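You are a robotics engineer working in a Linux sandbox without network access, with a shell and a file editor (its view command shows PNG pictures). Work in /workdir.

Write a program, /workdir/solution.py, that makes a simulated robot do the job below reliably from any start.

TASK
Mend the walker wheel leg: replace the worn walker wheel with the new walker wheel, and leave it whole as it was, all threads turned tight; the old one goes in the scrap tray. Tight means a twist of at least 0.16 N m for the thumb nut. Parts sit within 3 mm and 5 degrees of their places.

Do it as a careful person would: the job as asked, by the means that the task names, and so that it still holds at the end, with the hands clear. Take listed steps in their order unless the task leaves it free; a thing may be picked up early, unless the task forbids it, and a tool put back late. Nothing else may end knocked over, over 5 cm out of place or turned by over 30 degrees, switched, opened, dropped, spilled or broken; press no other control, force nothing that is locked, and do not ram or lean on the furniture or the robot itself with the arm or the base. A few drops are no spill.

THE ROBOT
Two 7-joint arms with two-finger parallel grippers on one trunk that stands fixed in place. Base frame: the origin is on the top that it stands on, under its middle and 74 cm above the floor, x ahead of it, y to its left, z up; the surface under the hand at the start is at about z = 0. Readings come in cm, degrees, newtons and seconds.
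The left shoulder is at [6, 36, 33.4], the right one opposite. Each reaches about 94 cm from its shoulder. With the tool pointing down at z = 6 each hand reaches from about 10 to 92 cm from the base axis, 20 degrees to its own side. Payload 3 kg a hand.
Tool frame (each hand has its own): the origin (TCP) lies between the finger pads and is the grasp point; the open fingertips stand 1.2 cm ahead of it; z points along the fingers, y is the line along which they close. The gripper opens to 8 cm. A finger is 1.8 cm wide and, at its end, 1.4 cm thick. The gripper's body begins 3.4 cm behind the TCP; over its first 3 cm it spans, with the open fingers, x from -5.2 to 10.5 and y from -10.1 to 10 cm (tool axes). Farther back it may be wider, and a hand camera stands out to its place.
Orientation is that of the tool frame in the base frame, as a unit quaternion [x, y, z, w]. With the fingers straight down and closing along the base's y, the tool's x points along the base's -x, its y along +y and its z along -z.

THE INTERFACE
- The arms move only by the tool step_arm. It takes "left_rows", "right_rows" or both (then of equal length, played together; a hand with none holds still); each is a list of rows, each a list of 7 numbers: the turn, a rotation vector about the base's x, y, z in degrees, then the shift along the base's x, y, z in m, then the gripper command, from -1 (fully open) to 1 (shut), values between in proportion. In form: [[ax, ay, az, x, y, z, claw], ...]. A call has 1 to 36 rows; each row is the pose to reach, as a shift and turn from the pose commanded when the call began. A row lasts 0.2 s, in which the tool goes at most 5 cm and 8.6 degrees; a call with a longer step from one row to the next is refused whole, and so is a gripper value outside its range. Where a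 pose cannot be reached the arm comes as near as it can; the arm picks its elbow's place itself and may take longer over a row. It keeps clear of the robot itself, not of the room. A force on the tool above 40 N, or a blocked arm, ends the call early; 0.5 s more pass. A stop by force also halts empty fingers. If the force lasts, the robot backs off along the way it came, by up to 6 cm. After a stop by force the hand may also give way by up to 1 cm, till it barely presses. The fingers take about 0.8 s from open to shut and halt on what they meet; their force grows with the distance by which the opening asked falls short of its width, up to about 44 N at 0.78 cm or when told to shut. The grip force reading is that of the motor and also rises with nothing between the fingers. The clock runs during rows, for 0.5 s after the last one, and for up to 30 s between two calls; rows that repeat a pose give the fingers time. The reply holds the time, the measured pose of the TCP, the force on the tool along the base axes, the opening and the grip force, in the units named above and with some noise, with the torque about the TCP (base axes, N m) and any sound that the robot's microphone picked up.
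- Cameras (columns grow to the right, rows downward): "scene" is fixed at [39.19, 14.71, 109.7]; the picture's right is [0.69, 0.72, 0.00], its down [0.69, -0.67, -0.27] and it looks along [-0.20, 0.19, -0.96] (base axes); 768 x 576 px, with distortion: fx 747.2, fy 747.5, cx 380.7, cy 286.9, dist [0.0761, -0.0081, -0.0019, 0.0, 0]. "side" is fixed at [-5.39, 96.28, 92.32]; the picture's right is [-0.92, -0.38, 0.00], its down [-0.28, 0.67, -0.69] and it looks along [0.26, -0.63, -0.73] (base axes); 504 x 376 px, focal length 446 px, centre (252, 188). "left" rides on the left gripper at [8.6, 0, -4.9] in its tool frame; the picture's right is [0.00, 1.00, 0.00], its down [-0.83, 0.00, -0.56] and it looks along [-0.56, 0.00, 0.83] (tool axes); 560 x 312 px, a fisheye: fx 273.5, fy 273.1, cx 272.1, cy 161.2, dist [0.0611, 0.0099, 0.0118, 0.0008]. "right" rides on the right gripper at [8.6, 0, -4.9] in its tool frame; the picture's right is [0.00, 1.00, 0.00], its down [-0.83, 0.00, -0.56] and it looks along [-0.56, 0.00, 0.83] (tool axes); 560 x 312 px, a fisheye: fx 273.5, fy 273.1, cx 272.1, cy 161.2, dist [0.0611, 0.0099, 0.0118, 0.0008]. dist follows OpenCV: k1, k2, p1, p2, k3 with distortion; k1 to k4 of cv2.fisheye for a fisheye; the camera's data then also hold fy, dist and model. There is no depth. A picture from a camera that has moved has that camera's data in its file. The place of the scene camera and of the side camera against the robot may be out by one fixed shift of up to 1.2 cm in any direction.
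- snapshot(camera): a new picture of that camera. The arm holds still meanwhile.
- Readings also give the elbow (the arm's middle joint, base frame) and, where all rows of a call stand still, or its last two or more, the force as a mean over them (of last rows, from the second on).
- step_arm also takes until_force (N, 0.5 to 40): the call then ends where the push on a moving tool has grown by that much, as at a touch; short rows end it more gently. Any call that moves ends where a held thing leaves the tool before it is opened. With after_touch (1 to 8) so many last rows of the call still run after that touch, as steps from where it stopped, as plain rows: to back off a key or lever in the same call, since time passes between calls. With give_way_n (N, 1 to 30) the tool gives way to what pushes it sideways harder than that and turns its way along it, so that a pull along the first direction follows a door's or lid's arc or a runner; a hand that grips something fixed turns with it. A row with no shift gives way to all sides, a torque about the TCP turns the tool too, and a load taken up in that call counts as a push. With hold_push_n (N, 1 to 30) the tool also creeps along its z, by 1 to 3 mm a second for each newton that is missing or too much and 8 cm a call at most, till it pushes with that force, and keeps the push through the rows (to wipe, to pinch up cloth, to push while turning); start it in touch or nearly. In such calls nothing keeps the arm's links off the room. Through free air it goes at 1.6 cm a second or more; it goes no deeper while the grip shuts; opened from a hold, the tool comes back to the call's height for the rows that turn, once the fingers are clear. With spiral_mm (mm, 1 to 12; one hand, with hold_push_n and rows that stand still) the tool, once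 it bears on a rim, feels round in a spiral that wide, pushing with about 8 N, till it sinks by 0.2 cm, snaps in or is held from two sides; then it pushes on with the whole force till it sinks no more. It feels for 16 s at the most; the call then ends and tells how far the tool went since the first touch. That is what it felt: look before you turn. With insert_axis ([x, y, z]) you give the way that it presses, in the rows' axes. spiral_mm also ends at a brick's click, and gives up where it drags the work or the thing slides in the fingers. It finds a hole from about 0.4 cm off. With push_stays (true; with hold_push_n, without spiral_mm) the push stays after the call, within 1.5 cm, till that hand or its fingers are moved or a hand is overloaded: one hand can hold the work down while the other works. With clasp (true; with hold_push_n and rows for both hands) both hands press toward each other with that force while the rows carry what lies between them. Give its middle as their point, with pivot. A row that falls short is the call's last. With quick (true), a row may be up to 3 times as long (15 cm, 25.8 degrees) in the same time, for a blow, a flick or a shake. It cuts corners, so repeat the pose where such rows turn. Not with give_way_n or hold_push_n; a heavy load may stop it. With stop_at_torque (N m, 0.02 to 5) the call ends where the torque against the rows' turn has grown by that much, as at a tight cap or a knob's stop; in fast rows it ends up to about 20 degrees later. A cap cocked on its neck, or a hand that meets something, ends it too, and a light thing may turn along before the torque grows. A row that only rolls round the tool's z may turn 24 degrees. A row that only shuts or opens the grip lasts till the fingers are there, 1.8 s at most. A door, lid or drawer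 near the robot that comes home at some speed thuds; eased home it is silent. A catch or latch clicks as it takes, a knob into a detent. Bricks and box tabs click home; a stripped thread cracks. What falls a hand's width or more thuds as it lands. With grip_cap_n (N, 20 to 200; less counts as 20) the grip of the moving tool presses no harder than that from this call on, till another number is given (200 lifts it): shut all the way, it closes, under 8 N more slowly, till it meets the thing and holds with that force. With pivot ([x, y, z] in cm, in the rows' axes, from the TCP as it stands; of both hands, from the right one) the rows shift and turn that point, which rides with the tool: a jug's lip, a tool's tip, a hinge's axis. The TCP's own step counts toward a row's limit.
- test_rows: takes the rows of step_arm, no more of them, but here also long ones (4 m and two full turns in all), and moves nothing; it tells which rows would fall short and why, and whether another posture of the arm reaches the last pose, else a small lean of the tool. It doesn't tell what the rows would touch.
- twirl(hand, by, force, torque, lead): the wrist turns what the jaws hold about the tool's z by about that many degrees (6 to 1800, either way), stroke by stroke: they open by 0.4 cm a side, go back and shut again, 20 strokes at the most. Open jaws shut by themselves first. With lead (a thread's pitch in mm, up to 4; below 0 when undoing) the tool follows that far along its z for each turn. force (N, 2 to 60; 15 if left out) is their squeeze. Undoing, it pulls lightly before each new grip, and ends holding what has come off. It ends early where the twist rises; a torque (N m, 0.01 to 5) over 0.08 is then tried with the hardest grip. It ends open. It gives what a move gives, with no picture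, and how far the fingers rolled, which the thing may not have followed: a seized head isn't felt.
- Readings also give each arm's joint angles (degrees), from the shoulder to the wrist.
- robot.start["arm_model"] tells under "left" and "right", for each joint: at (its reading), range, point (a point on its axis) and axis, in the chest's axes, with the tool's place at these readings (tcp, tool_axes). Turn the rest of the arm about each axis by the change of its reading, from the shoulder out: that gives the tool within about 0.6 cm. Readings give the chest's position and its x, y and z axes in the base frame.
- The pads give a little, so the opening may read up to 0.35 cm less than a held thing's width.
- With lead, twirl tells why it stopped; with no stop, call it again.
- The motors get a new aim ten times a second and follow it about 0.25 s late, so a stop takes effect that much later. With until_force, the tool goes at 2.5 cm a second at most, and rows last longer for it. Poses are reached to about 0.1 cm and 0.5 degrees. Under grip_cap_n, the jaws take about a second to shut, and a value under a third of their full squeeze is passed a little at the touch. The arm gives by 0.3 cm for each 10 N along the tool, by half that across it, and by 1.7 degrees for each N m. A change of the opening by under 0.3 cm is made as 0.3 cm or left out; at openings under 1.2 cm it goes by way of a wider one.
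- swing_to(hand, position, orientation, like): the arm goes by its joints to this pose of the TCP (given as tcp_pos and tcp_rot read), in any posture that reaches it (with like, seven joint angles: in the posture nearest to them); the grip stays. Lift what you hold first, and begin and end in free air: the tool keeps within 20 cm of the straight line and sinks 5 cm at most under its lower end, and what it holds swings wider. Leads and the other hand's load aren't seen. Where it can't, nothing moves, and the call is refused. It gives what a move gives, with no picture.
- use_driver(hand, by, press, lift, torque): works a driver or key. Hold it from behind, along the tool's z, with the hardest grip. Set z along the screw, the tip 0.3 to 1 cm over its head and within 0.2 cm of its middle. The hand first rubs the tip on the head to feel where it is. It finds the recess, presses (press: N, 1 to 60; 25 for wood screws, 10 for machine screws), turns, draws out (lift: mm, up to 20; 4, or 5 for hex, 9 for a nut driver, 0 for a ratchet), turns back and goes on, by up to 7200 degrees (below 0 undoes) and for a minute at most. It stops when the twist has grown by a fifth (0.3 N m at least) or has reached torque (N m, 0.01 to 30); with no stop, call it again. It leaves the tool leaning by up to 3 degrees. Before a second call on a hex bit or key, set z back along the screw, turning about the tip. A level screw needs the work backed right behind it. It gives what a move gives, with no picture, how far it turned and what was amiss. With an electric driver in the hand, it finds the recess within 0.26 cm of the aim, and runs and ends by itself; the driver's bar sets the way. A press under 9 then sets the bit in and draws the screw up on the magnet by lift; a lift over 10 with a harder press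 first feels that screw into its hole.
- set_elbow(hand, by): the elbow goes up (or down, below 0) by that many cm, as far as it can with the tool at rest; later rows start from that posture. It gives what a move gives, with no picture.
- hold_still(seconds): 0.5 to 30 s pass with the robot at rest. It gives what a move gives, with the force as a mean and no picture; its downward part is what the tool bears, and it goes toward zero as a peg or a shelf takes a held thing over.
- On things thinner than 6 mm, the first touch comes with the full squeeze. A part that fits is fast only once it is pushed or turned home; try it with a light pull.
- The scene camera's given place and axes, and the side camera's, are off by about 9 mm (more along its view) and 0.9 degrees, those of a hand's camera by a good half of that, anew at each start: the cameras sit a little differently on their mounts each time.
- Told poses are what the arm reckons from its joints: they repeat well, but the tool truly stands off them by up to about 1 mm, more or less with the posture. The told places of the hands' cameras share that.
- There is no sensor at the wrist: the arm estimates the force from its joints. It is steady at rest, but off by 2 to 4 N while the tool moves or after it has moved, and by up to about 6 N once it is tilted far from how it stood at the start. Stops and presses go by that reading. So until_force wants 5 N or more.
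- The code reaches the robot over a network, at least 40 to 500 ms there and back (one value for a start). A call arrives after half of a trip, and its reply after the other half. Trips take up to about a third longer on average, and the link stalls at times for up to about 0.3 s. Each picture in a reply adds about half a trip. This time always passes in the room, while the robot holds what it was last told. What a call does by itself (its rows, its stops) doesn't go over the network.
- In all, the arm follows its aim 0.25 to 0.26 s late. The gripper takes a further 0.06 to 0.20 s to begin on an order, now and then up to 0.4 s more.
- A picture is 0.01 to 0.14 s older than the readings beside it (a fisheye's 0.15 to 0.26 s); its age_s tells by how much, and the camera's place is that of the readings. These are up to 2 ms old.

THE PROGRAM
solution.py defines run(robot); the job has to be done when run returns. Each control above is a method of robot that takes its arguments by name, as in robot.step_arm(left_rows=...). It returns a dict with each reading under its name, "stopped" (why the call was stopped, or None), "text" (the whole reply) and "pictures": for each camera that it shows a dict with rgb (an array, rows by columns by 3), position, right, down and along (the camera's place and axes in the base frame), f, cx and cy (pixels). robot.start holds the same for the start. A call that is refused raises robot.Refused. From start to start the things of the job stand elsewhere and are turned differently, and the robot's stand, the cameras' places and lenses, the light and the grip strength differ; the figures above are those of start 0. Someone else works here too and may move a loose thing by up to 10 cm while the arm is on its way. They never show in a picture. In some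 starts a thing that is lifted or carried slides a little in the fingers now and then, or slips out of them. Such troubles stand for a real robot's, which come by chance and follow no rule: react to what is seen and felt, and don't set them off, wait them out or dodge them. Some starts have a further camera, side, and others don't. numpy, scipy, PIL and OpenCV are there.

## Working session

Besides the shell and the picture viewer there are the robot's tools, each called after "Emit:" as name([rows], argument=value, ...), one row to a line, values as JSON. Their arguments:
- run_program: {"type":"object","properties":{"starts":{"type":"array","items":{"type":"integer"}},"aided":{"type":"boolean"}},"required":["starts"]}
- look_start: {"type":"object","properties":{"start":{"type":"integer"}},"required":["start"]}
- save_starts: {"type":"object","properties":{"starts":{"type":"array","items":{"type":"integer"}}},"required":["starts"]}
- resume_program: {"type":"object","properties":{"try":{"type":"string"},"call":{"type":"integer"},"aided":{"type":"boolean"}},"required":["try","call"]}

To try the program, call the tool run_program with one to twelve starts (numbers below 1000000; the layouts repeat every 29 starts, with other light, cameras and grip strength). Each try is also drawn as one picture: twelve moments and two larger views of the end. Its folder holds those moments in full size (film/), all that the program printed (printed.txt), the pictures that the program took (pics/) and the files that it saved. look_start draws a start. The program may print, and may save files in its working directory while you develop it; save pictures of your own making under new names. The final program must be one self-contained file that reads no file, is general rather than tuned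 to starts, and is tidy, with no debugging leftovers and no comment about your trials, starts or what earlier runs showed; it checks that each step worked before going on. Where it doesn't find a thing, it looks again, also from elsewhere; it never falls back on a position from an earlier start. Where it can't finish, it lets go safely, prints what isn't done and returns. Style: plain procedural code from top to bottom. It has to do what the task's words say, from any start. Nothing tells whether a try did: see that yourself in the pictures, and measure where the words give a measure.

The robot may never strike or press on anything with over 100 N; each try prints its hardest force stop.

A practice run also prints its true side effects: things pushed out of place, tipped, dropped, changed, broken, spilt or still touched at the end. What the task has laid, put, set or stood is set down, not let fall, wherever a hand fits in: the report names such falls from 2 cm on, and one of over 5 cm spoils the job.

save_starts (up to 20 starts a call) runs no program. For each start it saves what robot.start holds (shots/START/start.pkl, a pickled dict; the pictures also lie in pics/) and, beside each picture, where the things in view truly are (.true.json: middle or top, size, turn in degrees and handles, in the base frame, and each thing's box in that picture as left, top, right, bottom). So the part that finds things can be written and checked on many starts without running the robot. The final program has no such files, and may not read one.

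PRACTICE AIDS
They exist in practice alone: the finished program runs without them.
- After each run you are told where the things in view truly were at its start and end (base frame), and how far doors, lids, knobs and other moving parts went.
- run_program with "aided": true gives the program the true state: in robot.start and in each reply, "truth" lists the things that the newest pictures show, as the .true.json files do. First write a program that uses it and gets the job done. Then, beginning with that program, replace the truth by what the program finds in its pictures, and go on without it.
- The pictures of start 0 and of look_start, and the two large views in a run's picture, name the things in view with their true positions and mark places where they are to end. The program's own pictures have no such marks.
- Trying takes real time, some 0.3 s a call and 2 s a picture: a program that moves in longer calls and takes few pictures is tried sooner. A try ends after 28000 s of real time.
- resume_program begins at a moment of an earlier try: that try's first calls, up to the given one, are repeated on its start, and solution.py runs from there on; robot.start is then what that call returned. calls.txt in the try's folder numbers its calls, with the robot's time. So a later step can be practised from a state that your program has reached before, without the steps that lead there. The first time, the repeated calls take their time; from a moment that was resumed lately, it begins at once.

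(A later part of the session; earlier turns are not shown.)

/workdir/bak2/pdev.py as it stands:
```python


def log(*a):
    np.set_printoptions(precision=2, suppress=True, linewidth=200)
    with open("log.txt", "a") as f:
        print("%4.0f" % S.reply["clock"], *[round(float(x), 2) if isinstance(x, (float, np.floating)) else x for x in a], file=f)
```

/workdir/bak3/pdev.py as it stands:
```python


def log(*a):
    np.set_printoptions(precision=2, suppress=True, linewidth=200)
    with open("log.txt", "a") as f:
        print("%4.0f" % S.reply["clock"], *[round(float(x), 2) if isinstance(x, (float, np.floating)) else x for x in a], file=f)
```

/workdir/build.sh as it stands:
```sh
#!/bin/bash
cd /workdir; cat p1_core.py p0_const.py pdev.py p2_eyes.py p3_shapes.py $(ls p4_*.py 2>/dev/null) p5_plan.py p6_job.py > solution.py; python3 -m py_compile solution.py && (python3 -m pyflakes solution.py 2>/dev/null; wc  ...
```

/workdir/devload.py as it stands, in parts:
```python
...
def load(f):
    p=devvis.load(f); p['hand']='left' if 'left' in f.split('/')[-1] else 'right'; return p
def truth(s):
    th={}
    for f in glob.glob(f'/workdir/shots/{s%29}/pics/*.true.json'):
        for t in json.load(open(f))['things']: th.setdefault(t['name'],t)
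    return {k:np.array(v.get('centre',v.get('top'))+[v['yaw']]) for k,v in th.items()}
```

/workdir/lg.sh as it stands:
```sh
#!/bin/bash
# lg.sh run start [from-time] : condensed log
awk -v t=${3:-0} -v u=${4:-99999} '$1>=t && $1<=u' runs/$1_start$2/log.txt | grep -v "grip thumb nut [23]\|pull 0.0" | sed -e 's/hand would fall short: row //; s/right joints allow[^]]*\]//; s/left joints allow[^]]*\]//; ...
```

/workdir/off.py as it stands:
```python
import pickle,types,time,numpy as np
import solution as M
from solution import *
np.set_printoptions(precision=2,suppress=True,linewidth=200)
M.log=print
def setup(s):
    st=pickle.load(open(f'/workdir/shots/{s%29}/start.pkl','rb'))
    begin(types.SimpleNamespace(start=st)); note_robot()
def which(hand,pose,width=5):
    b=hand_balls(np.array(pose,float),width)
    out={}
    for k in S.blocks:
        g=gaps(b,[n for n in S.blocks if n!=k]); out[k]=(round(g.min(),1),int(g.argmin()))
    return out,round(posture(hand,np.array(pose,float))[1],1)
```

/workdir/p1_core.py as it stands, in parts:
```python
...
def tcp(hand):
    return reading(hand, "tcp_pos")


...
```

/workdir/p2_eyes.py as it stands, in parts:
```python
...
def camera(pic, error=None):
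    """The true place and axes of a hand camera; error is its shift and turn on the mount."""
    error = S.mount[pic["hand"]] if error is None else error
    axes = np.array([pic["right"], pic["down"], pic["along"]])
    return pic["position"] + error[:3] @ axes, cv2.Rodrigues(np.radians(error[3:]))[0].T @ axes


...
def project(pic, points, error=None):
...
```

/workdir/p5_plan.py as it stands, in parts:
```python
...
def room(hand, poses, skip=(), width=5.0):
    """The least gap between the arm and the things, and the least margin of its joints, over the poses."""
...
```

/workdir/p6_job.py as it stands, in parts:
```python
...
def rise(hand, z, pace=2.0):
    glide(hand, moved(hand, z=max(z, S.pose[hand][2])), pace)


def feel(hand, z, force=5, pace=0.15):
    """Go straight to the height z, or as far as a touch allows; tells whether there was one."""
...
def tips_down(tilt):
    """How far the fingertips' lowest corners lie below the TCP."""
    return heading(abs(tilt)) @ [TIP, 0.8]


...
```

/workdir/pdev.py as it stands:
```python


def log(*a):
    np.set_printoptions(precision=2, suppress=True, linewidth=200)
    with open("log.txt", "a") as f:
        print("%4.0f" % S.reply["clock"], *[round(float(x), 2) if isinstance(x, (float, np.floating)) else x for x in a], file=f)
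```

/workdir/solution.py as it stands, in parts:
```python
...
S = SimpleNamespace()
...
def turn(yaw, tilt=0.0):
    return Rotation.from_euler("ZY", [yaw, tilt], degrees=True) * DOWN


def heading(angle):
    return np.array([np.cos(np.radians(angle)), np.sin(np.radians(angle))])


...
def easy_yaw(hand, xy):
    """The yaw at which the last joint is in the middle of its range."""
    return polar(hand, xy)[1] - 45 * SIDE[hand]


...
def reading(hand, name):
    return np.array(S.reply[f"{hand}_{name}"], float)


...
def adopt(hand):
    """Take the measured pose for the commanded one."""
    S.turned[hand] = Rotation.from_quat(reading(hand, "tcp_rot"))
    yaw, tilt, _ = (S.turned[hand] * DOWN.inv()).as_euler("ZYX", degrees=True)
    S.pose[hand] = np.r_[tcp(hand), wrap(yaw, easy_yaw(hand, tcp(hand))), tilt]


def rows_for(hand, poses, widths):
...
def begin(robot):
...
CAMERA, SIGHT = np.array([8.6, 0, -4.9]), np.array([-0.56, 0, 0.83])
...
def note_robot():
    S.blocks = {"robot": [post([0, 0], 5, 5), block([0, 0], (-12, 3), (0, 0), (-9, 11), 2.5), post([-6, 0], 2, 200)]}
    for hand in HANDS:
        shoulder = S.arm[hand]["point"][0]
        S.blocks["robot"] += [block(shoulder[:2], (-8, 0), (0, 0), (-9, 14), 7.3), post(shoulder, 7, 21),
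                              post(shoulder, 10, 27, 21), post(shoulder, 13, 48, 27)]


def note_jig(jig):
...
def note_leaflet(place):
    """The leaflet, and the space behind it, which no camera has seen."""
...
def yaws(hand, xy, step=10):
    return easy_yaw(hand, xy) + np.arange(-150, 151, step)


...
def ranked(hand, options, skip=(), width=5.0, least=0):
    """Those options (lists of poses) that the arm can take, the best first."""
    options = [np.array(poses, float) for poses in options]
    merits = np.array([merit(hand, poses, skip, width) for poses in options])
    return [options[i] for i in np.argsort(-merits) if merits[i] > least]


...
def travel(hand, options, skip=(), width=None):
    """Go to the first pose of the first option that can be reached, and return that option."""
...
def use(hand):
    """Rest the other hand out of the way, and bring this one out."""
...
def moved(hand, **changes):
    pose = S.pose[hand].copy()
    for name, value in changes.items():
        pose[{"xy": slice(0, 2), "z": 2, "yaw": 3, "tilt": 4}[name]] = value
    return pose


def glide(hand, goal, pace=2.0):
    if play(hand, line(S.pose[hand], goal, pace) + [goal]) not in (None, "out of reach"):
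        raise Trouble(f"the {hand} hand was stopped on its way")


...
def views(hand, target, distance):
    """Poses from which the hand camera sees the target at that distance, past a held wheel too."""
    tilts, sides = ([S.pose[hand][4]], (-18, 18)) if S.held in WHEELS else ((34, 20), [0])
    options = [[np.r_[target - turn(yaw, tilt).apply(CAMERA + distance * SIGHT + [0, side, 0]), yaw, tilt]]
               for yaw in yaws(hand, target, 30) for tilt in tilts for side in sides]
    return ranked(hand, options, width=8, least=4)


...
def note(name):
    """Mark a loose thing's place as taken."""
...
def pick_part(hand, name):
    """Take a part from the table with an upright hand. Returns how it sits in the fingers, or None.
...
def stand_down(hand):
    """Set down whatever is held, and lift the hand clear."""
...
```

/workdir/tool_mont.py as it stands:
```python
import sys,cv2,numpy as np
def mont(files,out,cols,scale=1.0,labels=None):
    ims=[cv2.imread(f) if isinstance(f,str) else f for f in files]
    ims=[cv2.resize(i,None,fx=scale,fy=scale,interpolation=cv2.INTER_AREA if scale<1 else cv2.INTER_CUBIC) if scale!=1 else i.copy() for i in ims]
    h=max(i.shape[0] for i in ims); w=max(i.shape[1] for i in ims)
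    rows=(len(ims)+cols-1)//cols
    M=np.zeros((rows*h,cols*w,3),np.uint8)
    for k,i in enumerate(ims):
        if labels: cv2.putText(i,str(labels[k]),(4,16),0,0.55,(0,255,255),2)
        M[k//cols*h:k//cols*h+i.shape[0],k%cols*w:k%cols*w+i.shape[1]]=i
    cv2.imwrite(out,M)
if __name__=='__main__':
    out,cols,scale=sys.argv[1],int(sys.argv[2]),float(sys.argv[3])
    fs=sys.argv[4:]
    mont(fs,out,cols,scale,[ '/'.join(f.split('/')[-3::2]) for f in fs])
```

```bash
cd /workdir && python3 - <<'E'
import json,glob
th={}
for f in glob.glob('/workdir/shots/[234]/pics/*.true.json'):
    for t in json.load(open(f))['things']: th.setdefault(t['name'],t)
for k,v in th.items(): print(v)
E
ls runs/025_start82/pics | tail -8; ls runs/025_start82/pics | wc -l; grep -n "" runs/025_start82/calls.txt | tail -14 | cut -c1-150
```

```text
{'name': 'new walker wheel', 'centre': [3.6, 17.5, 1.7], 'size': [12.5, 12.2, 3.4], 'yaw': 146.0, 'tilt': 0, 'foot_top_z': [0.0, 3.4], 'box': [206, 253, 254, 296]}
{'name': 'spacer bush', 'centre': [31.0, 19.0, 10.5], 'size': [2.0, 2.0, 1.4], 'yaw': -90.0, 'tilt': 0, 'foot_top_z': [9.8, 11.2]}
{'name': 'axle washer', 'centre': [31.0, 19.0, 11.3], 'size': [2.8, 2.8, 0.2], 'yaw': -90.0, 'tilt': 0, 'foot_top_z': [11.2, 11.5]}
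{'name': 'thumb nut', 'centre': [31.0, 19.0, 12.2], 'size': [3.1, 2.9, 1.4], 'yaw': -90.0, 'tilt': 0, 'foot_top_z': [11.5, 12.9], 'box': [317, 205, 329, 215]}
{'name': 'axle cap', 'centre': [31.0, 19.0, 14.1], 'size': [1.8, 1.8, 1.8], 'yaw': -90.0, 'tilt': 0, 'foot_top_z': [13.2, 15.0], 'box': [320, 201, 328, 210]}
{'name': 'worn walker wheel', 'centre': [31.0, 19.0, 8.1], 'size': [12.5, 12.2, 3.4], 'yaw': -90.0, 'tilt': 0, 'foot_top_z': [6.4, 9.8], 'box': [298, 202, 345, 241]}
{'name': 'scrap', 'top': [35.1, -1.8, 0.4], 'size': [16.4, 16.4], 'yaw': -107.0}
{'name': 'wheel leaflet', 'centre': [53.5, 33.1, 13.3], 'size': [42.0, 19.3, 26.5], 'yaw': -93.0, 'tilt': 0, 'foot_top_z': [0.0, 26.5], 'box': [303, 70, 433, 241]}
{'name': 'tablet stand', 'centre': [73.1, 56.7, 54.5], 'size': [10.0, 9.3, 9.5], 'yaw': 85.0, 'tilt': 0, 'foot_top_z': [49.8, 59.3]}
{'name': 'scrap tray', 'centre': [35.1, -1.8, 1.8], 'size': [17.0, 17.0, 3.5], 'yaw': -107.0, 'tilt': 0, 'foot_top_z': [0.0, 3.5], 'box': [333, 255, 394, 324]}
{'name': 'peg board', 'centre': [18.5, 35.0, 0.9], 'size': [24.0, 6.0, 1.8], 'yaw': -90.0, 'tilt': 0, 'foot_top_z': [0.0, 1.8], 'box': [231, 182, 282, 246]}
{'name': 'knurled knob', 'centre': [41.0, -31.0, 1.0], 'size': [3.4, 3.4, 2.0], 'yaw': -90.0, 'tilt': 0, 'foot_top_z': [0.0, 2.0], 'box': [413, 319, 432, 338]}
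291_right.json
291_right.png
297_right.json
297_right.png
311_right.json
311_right.png
315_right.json
315_right.png
66
261:261 429.9 s step_arm
262:262 433.2 s step_arm
263:263 434.5 s step_arm
264:264 435.5 s step_arm
265:265 436.9 s step_arm
266:266 438.0 s step_arm
267:267 438.2 s test_rows
268:268 440.7 s step_arm
269:269 440.8 s snapshot
270:270 442.7 s step_arm
271:271 442.9 s test_rows
272:272 444.9 s step_arm
273:273 445.0 s snapshot
274:274 446.9 s step_arm
```

```bash
cd /workdir && ls runs/025_start82/pics/*.png | tail -2; python3 tool_mont.py m.png 2 1.4 $(ls runs/025_start82/pics/*.png | tail -2) runs/025_start82/film/$(ls runs/025_start82/film | tail -1) runs/025_start82/film/$(ls runs/025_start82/film | tail -2 | head -1); ls runs/025_start82/film
```

```text
runs/025_start82/pics/311_right.png
runs/025_start82/pics/315_right.png
00_0s.png
01_24s.png
02_50s.png
03_76s.png
04_99s.png
05_126s.png
06_150s.png
07_188s.png
08_239s.png
09_299s.png
10_371s.png
11_447s.png
```

View /workdir/m.png

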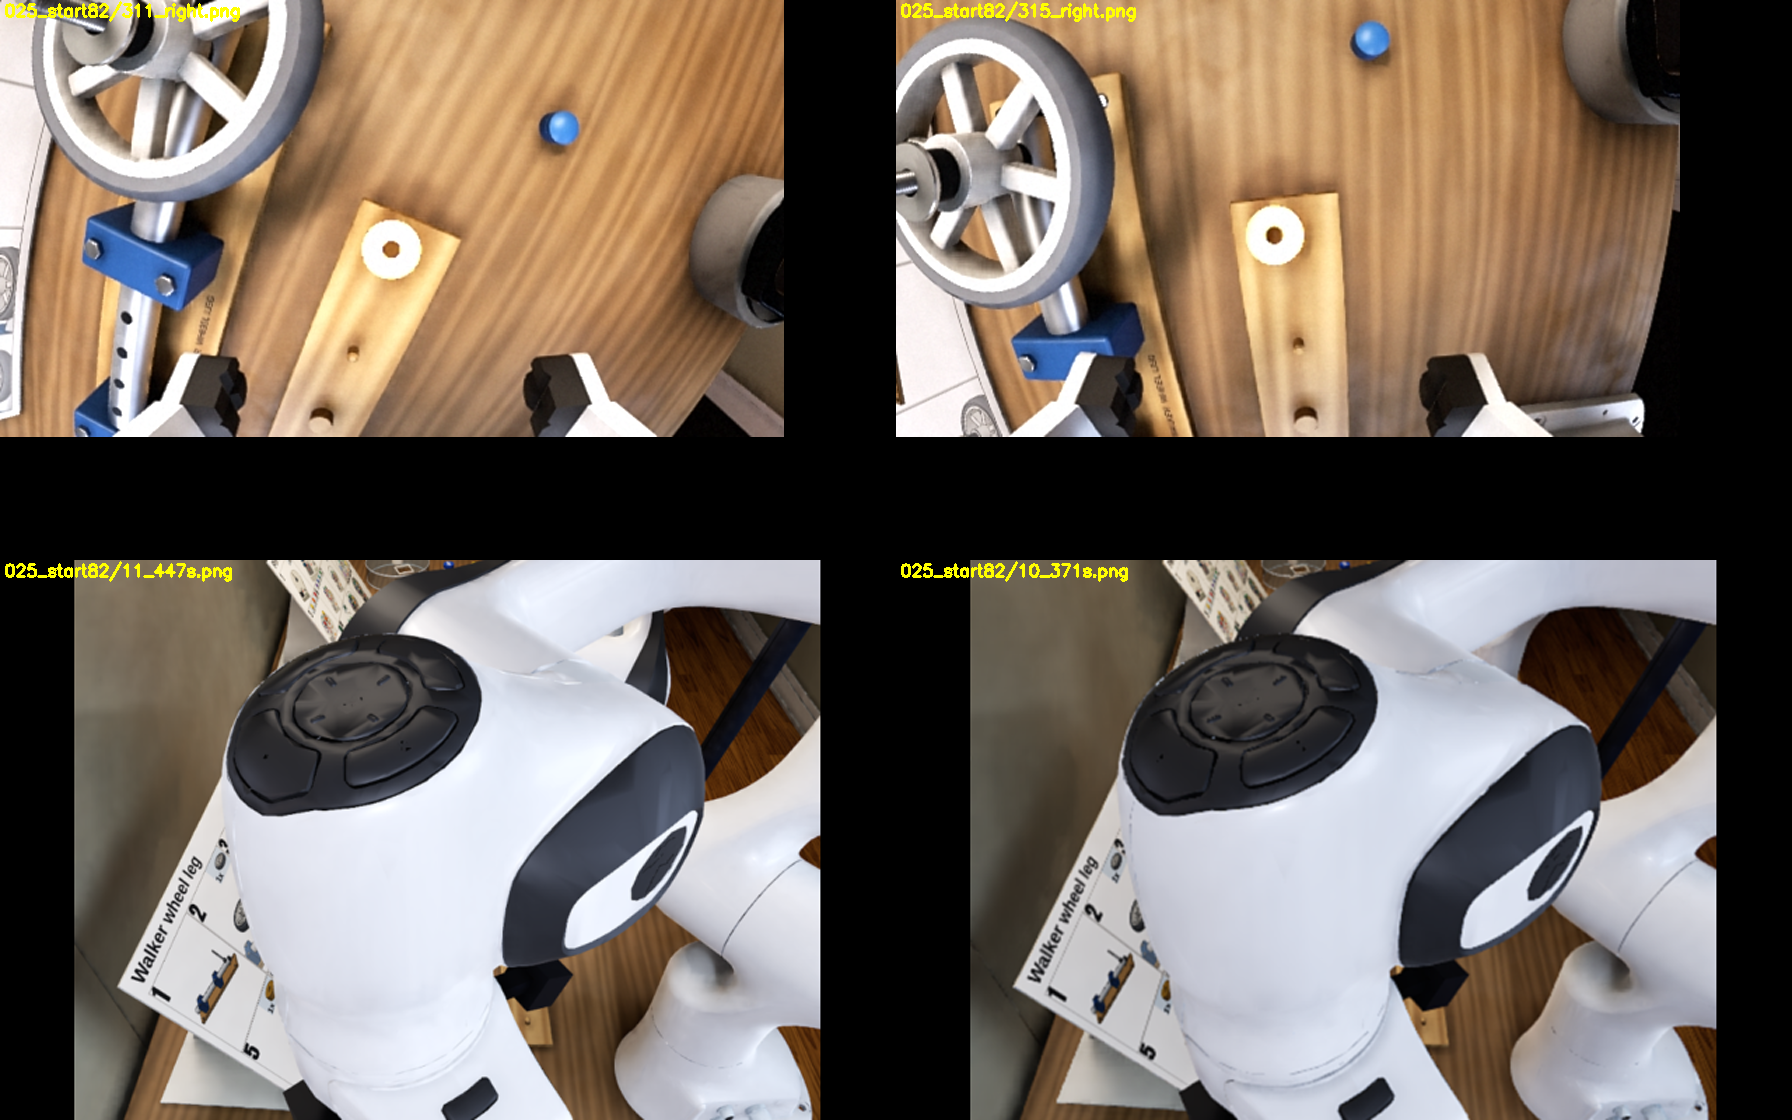

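```bash
cd /workdir && for s in 72 87 96; do ./lg.sh 025 $s | grep -v TEST | grep -B3 -A4 SLIP | cut -c1-120; echo; done; ./lg.sh 025 92 360 400 | cut -c1-200; ./lg.sh 025 96 440 480 | cut -c1-200
```

```text
 502 fit thumb nut [12. 11. 0. 0. 0.] 0.72 0.07 [12.01 10.93 1.2 -7.3 0. ]
 513 ref thumb nut 1.26 [ 0.04 -0. -0.11] 0.83 [-0.02 1.3 1.47]
 516 STOP stopped in row 4 (right hand): the held thing left the tool; [""] [12. 10.9 7.17] 0.0
 516 SLIP thumb nut [12. 10.9 7.17]
 522 part thumb nut 0.92 [12. 10.9 0. ]
 522 search thumb nut [12. 10.9 0. ] [12. 10.9 0. ]
 525 part thumb nut 0.72 [12.1 10.9 0. ]
 525 fit thumb nut [12.01 10.93 0. 0. 0. ] 0.69 0.04 [12. 10.9 1.2 -7.29 0. ]

 544 grip washer 2.48 [48.97 19.17 1.25]
 549 held [-2.22 0.13 0. ] 0.49
 554 STOP stopped in row 12 (right hand): the held thing left the tool; ["", 'heard: thud'] [48.97 19.12 10.58] 0.0
 554 SLIP washer [48.97 19.12 10.58]
 560 part washer 0.98 [49.46 19.14 0. ]
 560 search washer [48.97 19.12 0. ] [49.46 19.14 0. ]
 563 part washer 0.92 [49.36 19.13 0. ]
 563 fit washer [49.42 19.1 0. 0. 0. ] 0.81 0.06 [ 49.46 19.14 1.2 186.76 0. ]

 560 fit thumb nut [17.01 -5.05 0. 0. 0. ] 0.75 0.02 [17.02 -5.07 1.2 40.41 0. ]
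 569 ref thumb nut 1.24 [ 0.08 0.1 -0.13] 0.79 [0.06 1.36 1.53]
 572 STOP stopped in row 4 (right hand): the held thing left the tool; [""] [17.01 -5.05 7.14] 0.0
 572 SLIP thumb nut [17.01 -5.05 7.14]
 578 part thumb nut 0.87 [15.56 -3.03 0. ]
 578 search thumb nut [17.01 -5.05 0. ] [15.56 -3.03 0. ]
 582 part thumb nut 0.84 [15.6 -2.99 0. ]
 582 fit thumb nut [15.64 -3. 0. 0. 0. ] 0.72 0.08 [15.56 -3.03 1.2 43.84 0. ]

 360 grip spacer 1.87 [30.07 -8.06 1.56]
 365 held [-0.81 -1.02 0. ] 0.84
 370 helix [ 0.29 0.03 -3.9 ] [2.2 1. 0.5]
 376 down spacer 9.88
 382 part washer 0.75 [24.13 -4.07 0. ]
 382 fit washer [24.14 -4. 0. 0. 0. ] 0.73 0.1 [24.05 -3.95 1.2 45.62 0. ]
 391 STOP stopped in row 8 (right hand): the force on the tool passed its limit at 40 N ; ["", 'stops so far: 1, the hardest at 40 N'] [24.18 -3.94 1.26] 4.27
 393 ref washer 1.24 [-0.07 0.02 -0.07] 0.75 [-0. 1.22 1.33]
 394 grip washer 2.64 [24.17 -4.02 1.27]
 399 held [-0.05 -0.69 0. ] 0.67
 446 parked spacer [ 21.03 -11.02 1.51] 29.07
 452 swing [ 40.6 -32. 3.7 142.6 2.3 69.2 -1.8] None
 456 part spacer 0.95 [ 20.96 -11.08 0. ]
 456 fit spacer [ 20.94 -11.09 0. 0. 0. ] 0.94 0.1 [ 21.02 -11.02 1.2 29. 0. ]
 468 ref spacer 1.24 [ 0.09 0.11 -0.2 ] 0.63 [0.03 1.45 1.69]
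 470 grip spacer 1.86 [ 20.94 -11.14 1.48]
 471 STOP out of reach ['right hand out of reach, approached as far as the arm can: row 3 (row 3: joint 4 at its end (1 is at the shoulder); 0.9 cm and 0.0 d)', ""] [ 20.
 475 held [1.92 1.05 0. ] 0.78
```

```bash
cd /workdir && ./lg.sh 025 94 0 260 | grep -v TEST | grep "survey\|mount\|parked\|tray\|new wheel" | cut -c1-130; t=$(grep "parked spacer" runs/025_start94/log.txt | head -1 | awk '{print $1}'); awk -v t=$t '$2>t-1 && $2<t+6' runs/025_start94/calls.txt
```

```text
 12 survey 0.9 [35.75 3.75 8.65] 0.53 [35.75 3.75 89.64] 0.66 [61. 27.02 91.34]
 28 mount right [ 0.25 0.36 0.17 0.22 0.31 -0.76 35.92 3.93] 0.19 [0.88 0.81 0.82 0.9 0.88]
 28 wheel new wheel 0.23 [34.92 15.93 2.25]
 28 wheel new wheel 0.91 [ 15.72 -10.67 2.25]
 28 wheel new wheel 0.24 [36.32 15.73 2.25]
 28 tray 0.91 [ 40.68 -18.03 15. ]
 56 parked axle cap [47.92 -0.03 1.45] 160.77
 193 parked thumb nut [53.97 -6.05 1.34] 211.47
 224 parked washer [12.01 9.93 1.24] -7.34
 257 parked spacer [23.96 -0.1 1.56] 18.53
141 256.9 s step_arm
142 258.4 s step_arm
143 258.9 s test_rows
144 262.0 s step_arm
145 262.2 s snapshot
```

```bash
cd /workdir && cat > probe_drop.py <<'E'


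def true_of(name):
    key={"washer":"axle washer","spacer":"spacer bush"}.get(name,name)
    for t in S.truth or []:
        if t["name"]==key: return t

def setup94(robot):
    begin(robot); note_robot()
    S.width["right"]=float(reading("right","gripper_width"))
    S.mount["right"]=np.array([0.25,0.36,0.17,0.22,0.31,-0.76]); S.calibrated.add("right")
    S.axle=np.array([35.92,3.93]); note_jig(np.r_[S.axle,89.64]); note_leaflet(np.array([61,27.02,91.34]))
    S.resting["left"]=None
    for n,p in {WORN:[*S.axle,6.4],NEW:[15.72,-10.67,0],"tray":[40.68,-18.03,15],"axle cap":[47.92,-0.03,0],"thumb nut":[53.97,-6.05,0],"washer":[12.01,9.93,0],"spacer":[23.96,-0.1,0]}.items():
        S.place[n]=np.array(p,float); note(n)

def shot(hand):
    r=S.robot.snapshot(camera=hand); S.truth=r.get("truth")
    if isinstance(S.truth,dict): S.truth=S.truth.get("things")
    pic=r["pictures"][hand]
    return dict(pic, hand=hand, position=np.array(pic["position"], float))

def run(robot):
    import pickle,os
    setup94(robot); hand="right"
    rng=np.random.default_rng(int.from_bytes(os.urandom(4),"little"))
    data=[]
    for name in ("thumb nut","axle cap","spacer"):
      try:
        for k in range(5):
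            g=None
            for _ in range(3):
                g=g or pick_part(hand,name)
                if g: break
            if not g: break
            z=rng.choice([8,12,16.6]); xy=np.array([rng.uniform(20,26),rng.uniform(-3,3)]) if z>10 else np.array([rng.uniform(17,22),rng.uniform(0,4)])
            yaw=easy_yaw(hand,xy)+rng.uniform(-40,40)
            travel(hand,[[np.r_[xy,max(z,12),yaw,0]]]); glide(hand,moved(hand,z=z))
            v=rng.choice([0,2,4]); d=heading(rng.uniform(150,210))
            S.held=None
            poses=[moved(hand,xy=xy+d*v*i/2) for i in (1,2)]+[moved(hand,xy=xy+d*v*1.5)]*3
            S.reply=robot.step_arm(right_rows=rows_for(hand,poses,[0,6,6,6,6])); adopt(hand); S.width[hand]=6
            S.reply=robot.hold_still(seconds=2)
            travel(hand,views(hand,np.r_[xy,0],26),width=8); pics=[shot(hand)]; t=true_of(name)
            print(name,z,v,t and (np.round(np.array(t["centre"])-[*xy,0],1).tolist(),t["tilt"]))
            if not t: break
            c=np.array(t["centre"]); S.place[name]=c*[1,1,0]; note(name)
            if t["tilt"]>5 or c[2]>1.1:
                opts=[[np.r_[c-turn(yaw,15).apply(CAMERA+15*SIGHT),yaw,15]] for yaw in yaws(hand,c,30)]
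                opts=sorted(ranked(hand,opts,width=8),key=lambda o:o[0][3])
                for o in opts[::max(1,len(opts)//4)]:
                    with suppress(Trouble):
                        travel(hand,[o]); pics.append(shot(hand))
                data.append((name,t,pics,S.mount[hand])); pickle.dump(data,open("drops.pkl","wb"))
                break
      except Trouble as e:
        print(name,"trouble",e); stand_down(hand)
E
./build.sh && cat probe_drop.py >> solution.py
```

```text
1431 solution.py
```

Emit:
resume_program(try="025_start94", call=142, aided=true)

```text
start 94: the program ran to its end; ended at 642 s after 282 calls; force stops 1, the hardest at 40 N; side effects: none; picture: runs/026_start94/film.png
truly, at the start (base frame, cm): new walker wheel middle [15.7, -10.7, 1.7], turned -174.0 degrees; spacer bush middle [36.0, 4.0, 10.5], turned -90.0 degrees; axle washer middle [36.0, 4.0, 11.3], turned -90.0 degrees; thumb nut middle [36.0, 4.0, 12.2], turned -90.0 degrees; axle cap middle [36.0, 4.0, 14.1], turned -90.0 degrees; worn walker wheel middle [36.0, 4.0, 8.1], turned -90.0 degrees; scrap top [40.8, -18.0, 0.4], turned -75.0 degrees; wheel leaflet middle [61.3, 26.5, 13.3], turned -91.0 degrees; scrap tray middle [40.8, -18.0, 1.8], turned -75.0 degrees; knurled knob middle [41.0, -41.0, 1.0], turned -90.0 degrees; window lid middle [33.0, -42.5, 1.2], turned -90.0 degrees; alarm lens middle [25.0, -44.5, 1.2], turned -90.0 degrees; cup wheel middle [41.5, -55.5, 1.5], turned -50.0 degrees
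truly, at the end (base frame, cm): new walker wheel middle [15.7, -10.7, 1.7], turned -174.0 degrees; spacer bush middle [11.5, -4.7, 0.7], turned 2.0 degrees; axle washer middle [12.1, 9.9, 0.1], turned 164.0 degrees; thumb nut middle [19.7, 7.9, 1.2], turned -99.0 degrees; axle cap middle [20.0, 1.5, 0.9], turned 85.0 degrees; worn walker wheel middle [36.0, 4.0, 8.1], turned -90.0 degrees; scrap top [40.8, -18.0, 0.4], turned -75.0 degrees; peg board middle [23.5, 20.0, 0.9], turned -90.0 degrees; scrap tray middle [40.8, -18.0, 1.8], turned -75.0 degrees; alarm lens middle [25.0, -44.5, 1.2], turned -90.0 degrees; window lid middle [33.0, -42.5, 1.2], turned -90.0 degrees
thumb nut 12.0 2 ([-2.1, 9.5, 1.2], 158)
axle cap 16.6 4 ([-3.3, 0.6, 0.9], 0)
axle cap 8.0 2 ([-1.5, -0.1, 0.9], 0)
axle cap 16.6 0 ([-0.0, -0.0, 0.9], 0)
axle cap 16.6 4 ([-2.9, -0.8, 0.9], 0)
axle cap 16.6 4 ([-3.9, -0.0, 0.9], 0)
spacer 16.6 0 ([0.0, 0.1, 0.7], 0)
spacer 8.0 2 ([-1.8, -0.4, 0.7], 0)
spacer 8.0 2 ([-1.2, 0.2, 0.7], 0)
spacer 8.0 4 ([-2.4, 0.3, 0.7], 0)
spacer 8.0 2 ([-8.2, -4.7, 0.7], 180)
```

```bash
cd /workdir && mkdir -p drops && cp runs/026_start94/drops.pkl drops/026.pkl && cat > dshow.py <<'E'
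import pickle,sys,glob,numpy as np,cv2
from off import *
from tool_mont import mont
def items(files):
    for f in files:
        for name,t,pics,mount in pickle.load(open(f,'rb')):
            S.mount={'right':mount}
            yield name,t,pics
def crop(pic,c,r=3.2,size=190):
    u,v=project(pic,np.array(c,float)); d=np.linalg.norm(camera(pic)[0]-c); h=r*pic['f']/d
    M=np.array([[size/2/h,0,size/2-u*size/2/h],[0,size/2/h,size/2-v*size/2/h]])
    return cv2.warpAffine(pic['rgb'][...,::-1].copy(),M,(size,size),flags=cv2.INTER_CUBIC),M
if __name__=='__main__':
    ims=[];lab=[]
    for name,t,pics in items(sys.argv[1:]):
        row=[crop(p,t['centre'])[0] for p in pics[:6]]
        lab+=[f"{t['tilt']}"]+['']*5
        ims+=row+[row[0]*0]*(6-len(row))
    mont(ims,'m.png',6,1.0,lab)
E
python3 dshow.py drops/026.pkl
```

```text
(no output)
```

View /workdir/m.png

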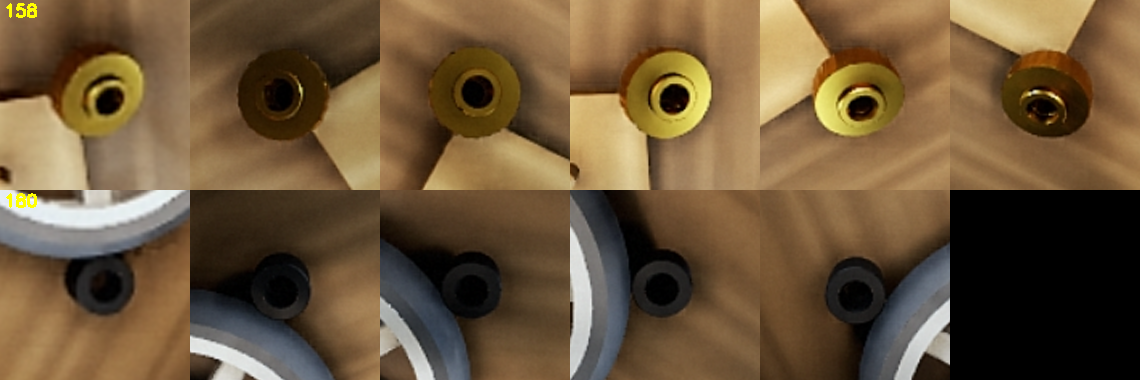

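```bash
cd /workdir && python3 - <<'E'
s=open('probe_drop.py').read()
open('probe_base.py','w').write(s[:s.index('def run(robot)')])
E
cat > probe_tilt.py <<'E'
def run(robot):
    setup94(robot); hand="right"
    for tilts,yaw,xy in (((40,48,55,62,70),165,[55,-2]),((-20,-26,-32,-40),200,[58,-8])):
        for tilt in tilts:
            travel(hand,[[np.r_[xy,12,yaw,tilt]]],["thumb nut","axle cap"],3) if False else None
    # open place: near (20,3), hand leaning along y
    for tilt,yaw in ((40,60),(48,60),(55,60),(62,60),(70,60),(-20,80),(-26,80),(-32,80),(-40,80)):
        xy=[17,1]
        try:
            p=np.r_[xy,9,yaw,tilt]
            if tilt>0: p[3]=-yaw+0; p[:2]=[18,5]
            else: p[:2]=[17.5,-1]; p[3]=120
            travel(hand,[[p]],["washer"],3)
            t=feel(hand,0.5,6,0.2)
            print(tilt,t,tcp(hand).round(2),round(tips_down(tilt),2),reading(hand,"wrist_torque"),reading(hand,"contact_force"))
            rise(hand,9)
        except Trouble as e: print(tilt,e)
E
python3 - <<'E'
import sys; sys.path.insert(0,'/workdir')
from off import *
setup(94)
S.axle=np.array([35.92,3.93]); note_jig(np.r_[S.axle,89.64]); note_leaflet(np.array([61,27.02,91.34]))
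for n,p in {WORN:[*S.axle,6.4],NEW:[15.72,-10.67,0],"tray":[40.68,-18.03,15],"axle cap":[47.92,-0.03,0],"thumb nut":[53.97,-6.05,0],"washer":[12.01,9.93,0],"spacer":[23.96,-0.1,0]}.items():
    S.place[n]=np.array(p,float); note(n)
for tilt in (70,-40):
    opts=[[[x,y,9,yaw,tilt],[x,y,3,yaw,tilt]] for x in range(14,62,4) for y in range(-34,12,4) for yaw in yaws('right',[x,y],30)]
    r=ranked('right',opts,width=3)
    for o in r[:4]: print(o[1],room('right',o,width=3))
E
```

```text
[ 58.    -6.     3.   -75.01  70.  ] (np.float64(0.4904169103630105), np.float64(50.166385633388494))
[ 22.   -34.     3.    82.16  70.  ] (np.float64(1.4590072268824779), np.float64(10.49205590238347))
[ 18.  -30.    3.   41.6  70. ] (np.float64(0.5552950435811885), np.float64(16.92567112116103))
[ 18.   -34.     3.    54.51  70.  ] (np.float64(1.0722448922366894), np.float64(11.757571470489268))
[ 58.   -22.     3.    90.08 -40.  ] (np.float64(1.7992602757449019), np.float64(47.37606690463136))
[ 58.    -2.     3.    78.19 -40.  ] (np.float64(1.7570417363612103), np.float64(56.36804505607854))
[ 54.    -2.     3.   110.32 -40.  ] (np.float64(1.724437299035083), np.float64(56.95501149868929))
[ 58.   -14.     3.    97.94 -40.  ] (np.float64(1.6521529429922461), np.float64(52.3161012755625))
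```

```bash
cd /workdir && cat > probe_tilt.py <<'E'
def run(robot):
    setup94(robot); hand="right"
    for tilt in (-20,-26,-32,-40,40,46,52,58,66):
        try:
            p=np.r_[22,-34,9,82,tilt] if tilt>0 else np.r_[58,-22,9,90,tilt]
            travel(hand,[[p]],[],3)
            t=feel(hand,0.5,6,0.2)
            print(tilt,t,tcp(hand).round(2),round(tips_down(tilt),2),reading(hand,"wrist_torque"),reading(hand,"contact_force"))
            rise(hand,9)
        except Trouble as e: print(tilt,e)
    rise(hand,14)
E
./build.sh && cat probe_base.py probe_tilt.py >> solution.py
```

```text
1431 solution.py
```

Emit:
resume_program(try="025_start94", call=142, aided=true)

```text
start 94: the program ran to its end; ended at 321 s after 29 calls; force stops 0; side effects: none; picture: runs/027_start94/film.png
truly, at the start (base frame, cm): new walker wheel middle [15.7, -10.7, 1.7], turned -174.0 degrees; spacer bush middle [36.0, 4.0, 10.5], turned -90.0 degrees; axle washer middle [36.0, 4.0, 11.3], turned -90.0 degrees; thumb nut middle [36.0, 4.0, 12.2], turned -90.0 degrees; axle cap middle [36.0, 4.0, 14.1], turned -90.0 degrees; worn walker wheel middle [36.0, 4.0, 8.1], turned -90.0 degrees; scrap top [40.8, -18.0, 0.4], turned -75.0 degrees; wheel leaflet middle [61.3, 26.5, 13.3], turned -91.0 degrees; scrap tray middle [40.8, -18.0, 1.8], turned -75.0 degrees; knurled knob middle [41.0, -41.0, 1.0], turned -90.0 degrees; window lid middle [33.0, -42.5, 1.2], turned -90.0 degrees; alarm lens middle [25.0, -44.5, 1.2], turned -90.0 degrees; cup wheel middle [41.5, -55.5, 1.5], turned -50.0 degrees
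truly, at the end (base frame, cm): new walker wheel middle [15.7, -10.7, 1.7], turned -174.0 degrees; spacer bush middle [24.0, -0.1, 0.7], turned -172.0 degrees; axle washer middle [12.1, 9.9, 0.1], turned 164.0 degrees; thumb nut middle [54.0, -6.1, 0.7], turned 163.0 degrees; axle cap middle [47.9, 0.0, 0.9], turned -28.0 degrees; worn walker wheel middle [36.0, 4.0, 8.1], turned -90.0 degrees; scrap top [40.8, -18.0, 0.4], turned -75.0 degrees; scrap tray middle [40.8, -18.0, 1.8], turned -75.0 degrees; knurled knob middle [41.0, -41.0, 1.0], turned -90.0 degrees; window lid middle [33.0, -42.5, 1.2], turned -90.0 degrees; cup wheel middle [41.5, -55.5, 1.5], turned -50.0 degrees; alarm lens middle [25.0, -44.5, 1.2], turned -90.0 degrees
-20 True [ 57.98 -21.98   1.44] 1.4 [ 0.18  0.18 -0.13] [ 0.1 -0.2  2.1]
-26 True [ 58.   -22.     1.48] 1.43 [ 0.18  0.23 -0.1 ] [-0.2 -0.1  0. ]
-32 True [ 58.03 -22.05   1.5 ] 1.44 [-0.13  0.11 -0.3 ] [-0.6  0.9  1.6]
-40 True [ 58.03 -22.     2.28] 1.43 [-0.14  0.21 -0.26] [0.6 1.  2.9]
40 the right arm finds no clear way
46 the right arm finds no clear way
52 the right arm finds no clear way
58 the right arm finds no clear way
66 the right arm finds no clear way
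```

```bash
cd /workdir && cat > probe_tilt.py <<'E'
def run(robot):
    setup94(robot); hand="right"
    for tilt in (40,46,52,58,66):
        try:
            travel(hand,ranked(hand,[[np.r_[58,y,9,yaw,tilt],np.r_[58,y,2,yaw,tilt]] for y in (-28,-24,-20,-16) for yaw in (-90,-75,90,105,120,135,150)],width=3),[],3)
            t=feel(hand,0.5,6,0.2)
            print(tilt,t,tcp(hand).round(2),round(tips_down(tilt),2),reading(hand,"wrist_torque"),reading(hand,"contact_force"))
            rise(hand,9)
        except Trouble as e: print(tilt,e)
    rise(hand,14)
E
./build.sh && cat probe_base.py probe_tilt.py >> solution.py
```

```text
1431 solution.py
```

Emit:
resume_program(try="025_start94", call=142, aided=true)

```text
start 94: the program ran to its end; ended at 291 s after 12 calls; force stops 0; side effects: none; picture: runs/028_start94/film.png
truly, at the start (base frame, cm): new walker wheel middle [15.7, -10.7, 1.7], turned -174.0 degrees; spacer bush middle [36.0, 4.0, 10.5], turned -90.0 degrees; axle washer middle [36.0, 4.0, 11.3], turned -90.0 degrees; thumb nut middle [36.0, 4.0, 12.2], turned -90.0 degrees; axle cap middle [36.0, 4.0, 14.1], turned -90.0 degrees; worn walker wheel middle [36.0, 4.0, 8.1], turned -90.0 degrees; scrap top [40.8, -18.0, 0.4], turned -75.0 degrees; wheel leaflet middle [61.3, 26.5, 13.3], turned -91.0 degrees; scrap tray middle [40.8, -18.0, 1.8], turned -75.0 degrees; knurled knob middle [41.0, -41.0, 1.0], turned -90.0 degrees; window lid middle [33.0, -42.5, 1.2], turned -90.0 degrees; alarm lens middle [25.0, -44.5, 1.2], turned -90.0 degrees; cup wheel middle [41.5, -55.5, 1.5], turned -50.0 degrees
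truly, at the end (base frame, cm): new walker wheel middle [15.7, -10.7, 1.7], turned -174.0 degrees; spacer bush middle [24.0, -0.1, 0.7], turned -172.0 degrees; axle washer middle [12.1, 9.9, 0.1], turned 164.0 degrees; thumb nut middle [54.0, -6.1, 0.7], turned 163.0 degrees; axle cap middle [47.9, 0.0, 0.9], turned -28.0 degrees; worn walker wheel middle [36.0, 4.0, 8.1], turned -90.0 degrees; scrap top [40.8, -18.0, 0.4], turned -75.0 degrees; scrap tray middle [40.8, -18.0, 1.8], turned -75.0 degrees; knurled knob middle [41.0, -41.0, 1.0], turned -90.0 degrees; window lid middle [33.0, -42.5, 1.2], turned -90.0 degrees; cup wheel middle [41.5, -55.5, 1.5], turned -50.0 degrees; alarm lens middle [25.0, -44.5, 1.2], turned -90.0 degrees
40 True [ 57.97 -15.96   1.5 ] 1.43 [ 0.23 -0.03  0.04] [0.6 1.9 1.9]
46 True [ 58.08 -20.02   2.11] 1.41 [ 0.08  0.28 -0.06] [1.1 0.4 2.2]
52 the right arm finds no clear way
58 the right arm finds no clear way
66 the right arm finds no clear way
```

```bash
cd /workdir && cat > probe_tilt.py <<'E'


def run(robot):
    begin(robot); note_robot(); hand="left"
    S.axle=np.array([36,-6.]); note_jig(np.r_[S.axle,90]); note_leaflet(np.array([55.4,4.5,91]))
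    use(hand)
    for yaw,xy,tilts in ((180,[58,37],(38,44,50,58,66,75)),(0,[38,36],(44,50)),(0,[50,37],(-36,-46,-56))):
      for tilt in tilts:
        try:
            y=yaw if yaw==0 else -180
            travel(hand,[[np.r_[xy,12,y,tilt]]],["bench"],3)
            t=feel(hand,0.5,6,0.2)
            print(yaw,tilt,t,tcp(hand).round(2),round(tips_down(tilt),2),reading(hand,"wrist_torque"),reading(hand,"contact_force"),reading(hand,"joint angles")[[2,4,5]].round())
            if tilt in (58,): robot.snapshot(camera="scene"); 
            rise(hand,12)
        except Trouble as e: print(tilt,e)
    rise(hand,14)
E
./build.sh && cat probe_tilt.py >> solution.py
```

```text
1431 solution.py
```

Emit:
run_program(starts=[6], aided=true)

```text
start 6: the program ran to its end; ended at 163 s after 71 calls; force stops 0; side effects: none; picture: runs/029_start6/film.png
truly, at the start (base frame, cm): new walker wheel middle [8.2, -18.1, 1.7], turned -55.0 degrees; spacer bush middle [36.0, -6.0, 10.5], turned -90.0 degrees; axle washer middle [36.0, -6.0, 11.3], turned -90.0 degrees; thumb nut middle [36.0, -6.0, 12.2], turned -90.0 degrees; axle cap middle [36.0, -6.0, 14.1], turned -90.0 degrees; worn walker wheel middle [36.0, -6.0, 8.1], turned -90.0 degrees; scrap top [52.4, -27.3, 0.4], turned -94.0 degrees; wheel leaflet middle [55.4, 4.5, 13.3], turned -89.0 degrees; scrap tray middle [52.4, -27.3, 1.8], turned -94.0 degrees; knurled knob middle [41.0, -51.0, 1.0], turned -90.0 degrees
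truly, at the end (base frame, cm): new walker wheel middle [8.2, -18.1, 1.7], turned -55.0 degrees; thumb nut middle [36.0, -6.0, 12.2], turned -90.0 degrees; axle cap middle [36.0, -6.0, 14.1], turned -90.0 degrees; worn walker wheel middle [36.0, -6.0, 8.1], turned -90.0 degrees; scrap top [52.4, -27.3, 0.4], turned -94.0 degrees; wheel leaflet middle [55.4, 4.5, 13.3], turned -89.0 degrees; peg board middle [23.5, 10.0, 0.9], turned -90.0 degrees; battery hatch middle [25.5, -63.5, 1.1], turned -90.0 degrees; dispenser battery middle [29.0, -73.0, 0.7], turned -90.0 degrees; alarm lens middle [25.0, -54.5, 1.2], turned -90.0 degrees; dispenser battery middle [24.0, -73.0, 0.7], turned -90.0 degrees; cup wheel middle [41.5, -65.5, 1.5], turned -50.0 degrees; window lid middle [33.0, -52.5, 1.2], turned -90.0 degrees; knurled knob middle [41.0, -51.0, 1.0], turned -90.0 degrees
180 38 True [57.96 37.01  1.52] 1.44 [-0.15  0.24  0.21] [ 0.8 -2.3 -0.5] [-121. -145.   38.]
180 44 True [58.04 36.96  1.5 ] 1.42 [-0.13  0.18  0.27] [ 0.4 -2.5  0.2] [-121. -155.   41.]
180 50 True [58.4  37.17  1.48] 1.38 [0.03 0.33 0.4 ] [ 1.  -2.6  0.3] [-119. -164.   46.]
180 58 True [58.22 36.96 10.29] 1.31 [-0.12  0.45  0.3 ] [ 2.1 -3.2  0.2] [-111. -164.   48.]
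66 the left arm finds no clear way
75 the left arm finds no clear way
0 44 True [38.01 35.95  1.5 ] 1.42 [ 0.18 -0.27 -0.25] [ 0.2 -1.2  1.1] [-110.  -64.   99.]
0 50 True [38.   35.95  1.48] 1.38 [ 0.12 -0.29 -0.22] [ 1.5 -2.   2.3] [-112.  -60.  102.]
0 -36 True [50.01 37.04  1.55] 1.44 [-0.05  0.33  0.24] [ 0.7 -1.5  1.7] [-119. -148.   51.]
0 -46 True [50.02 37.04  3.4 ] 1.41 [-0.15  0.38  0.26] [ 1.3 -2.3  1.1] [-120. -162.   49.]
0 -56 True [50.23 36.89 11.24] 1.33 [-0.21  0.22  0.38] [ 1.4 -2.6 -0.5] [-111. -164.   48.]
```

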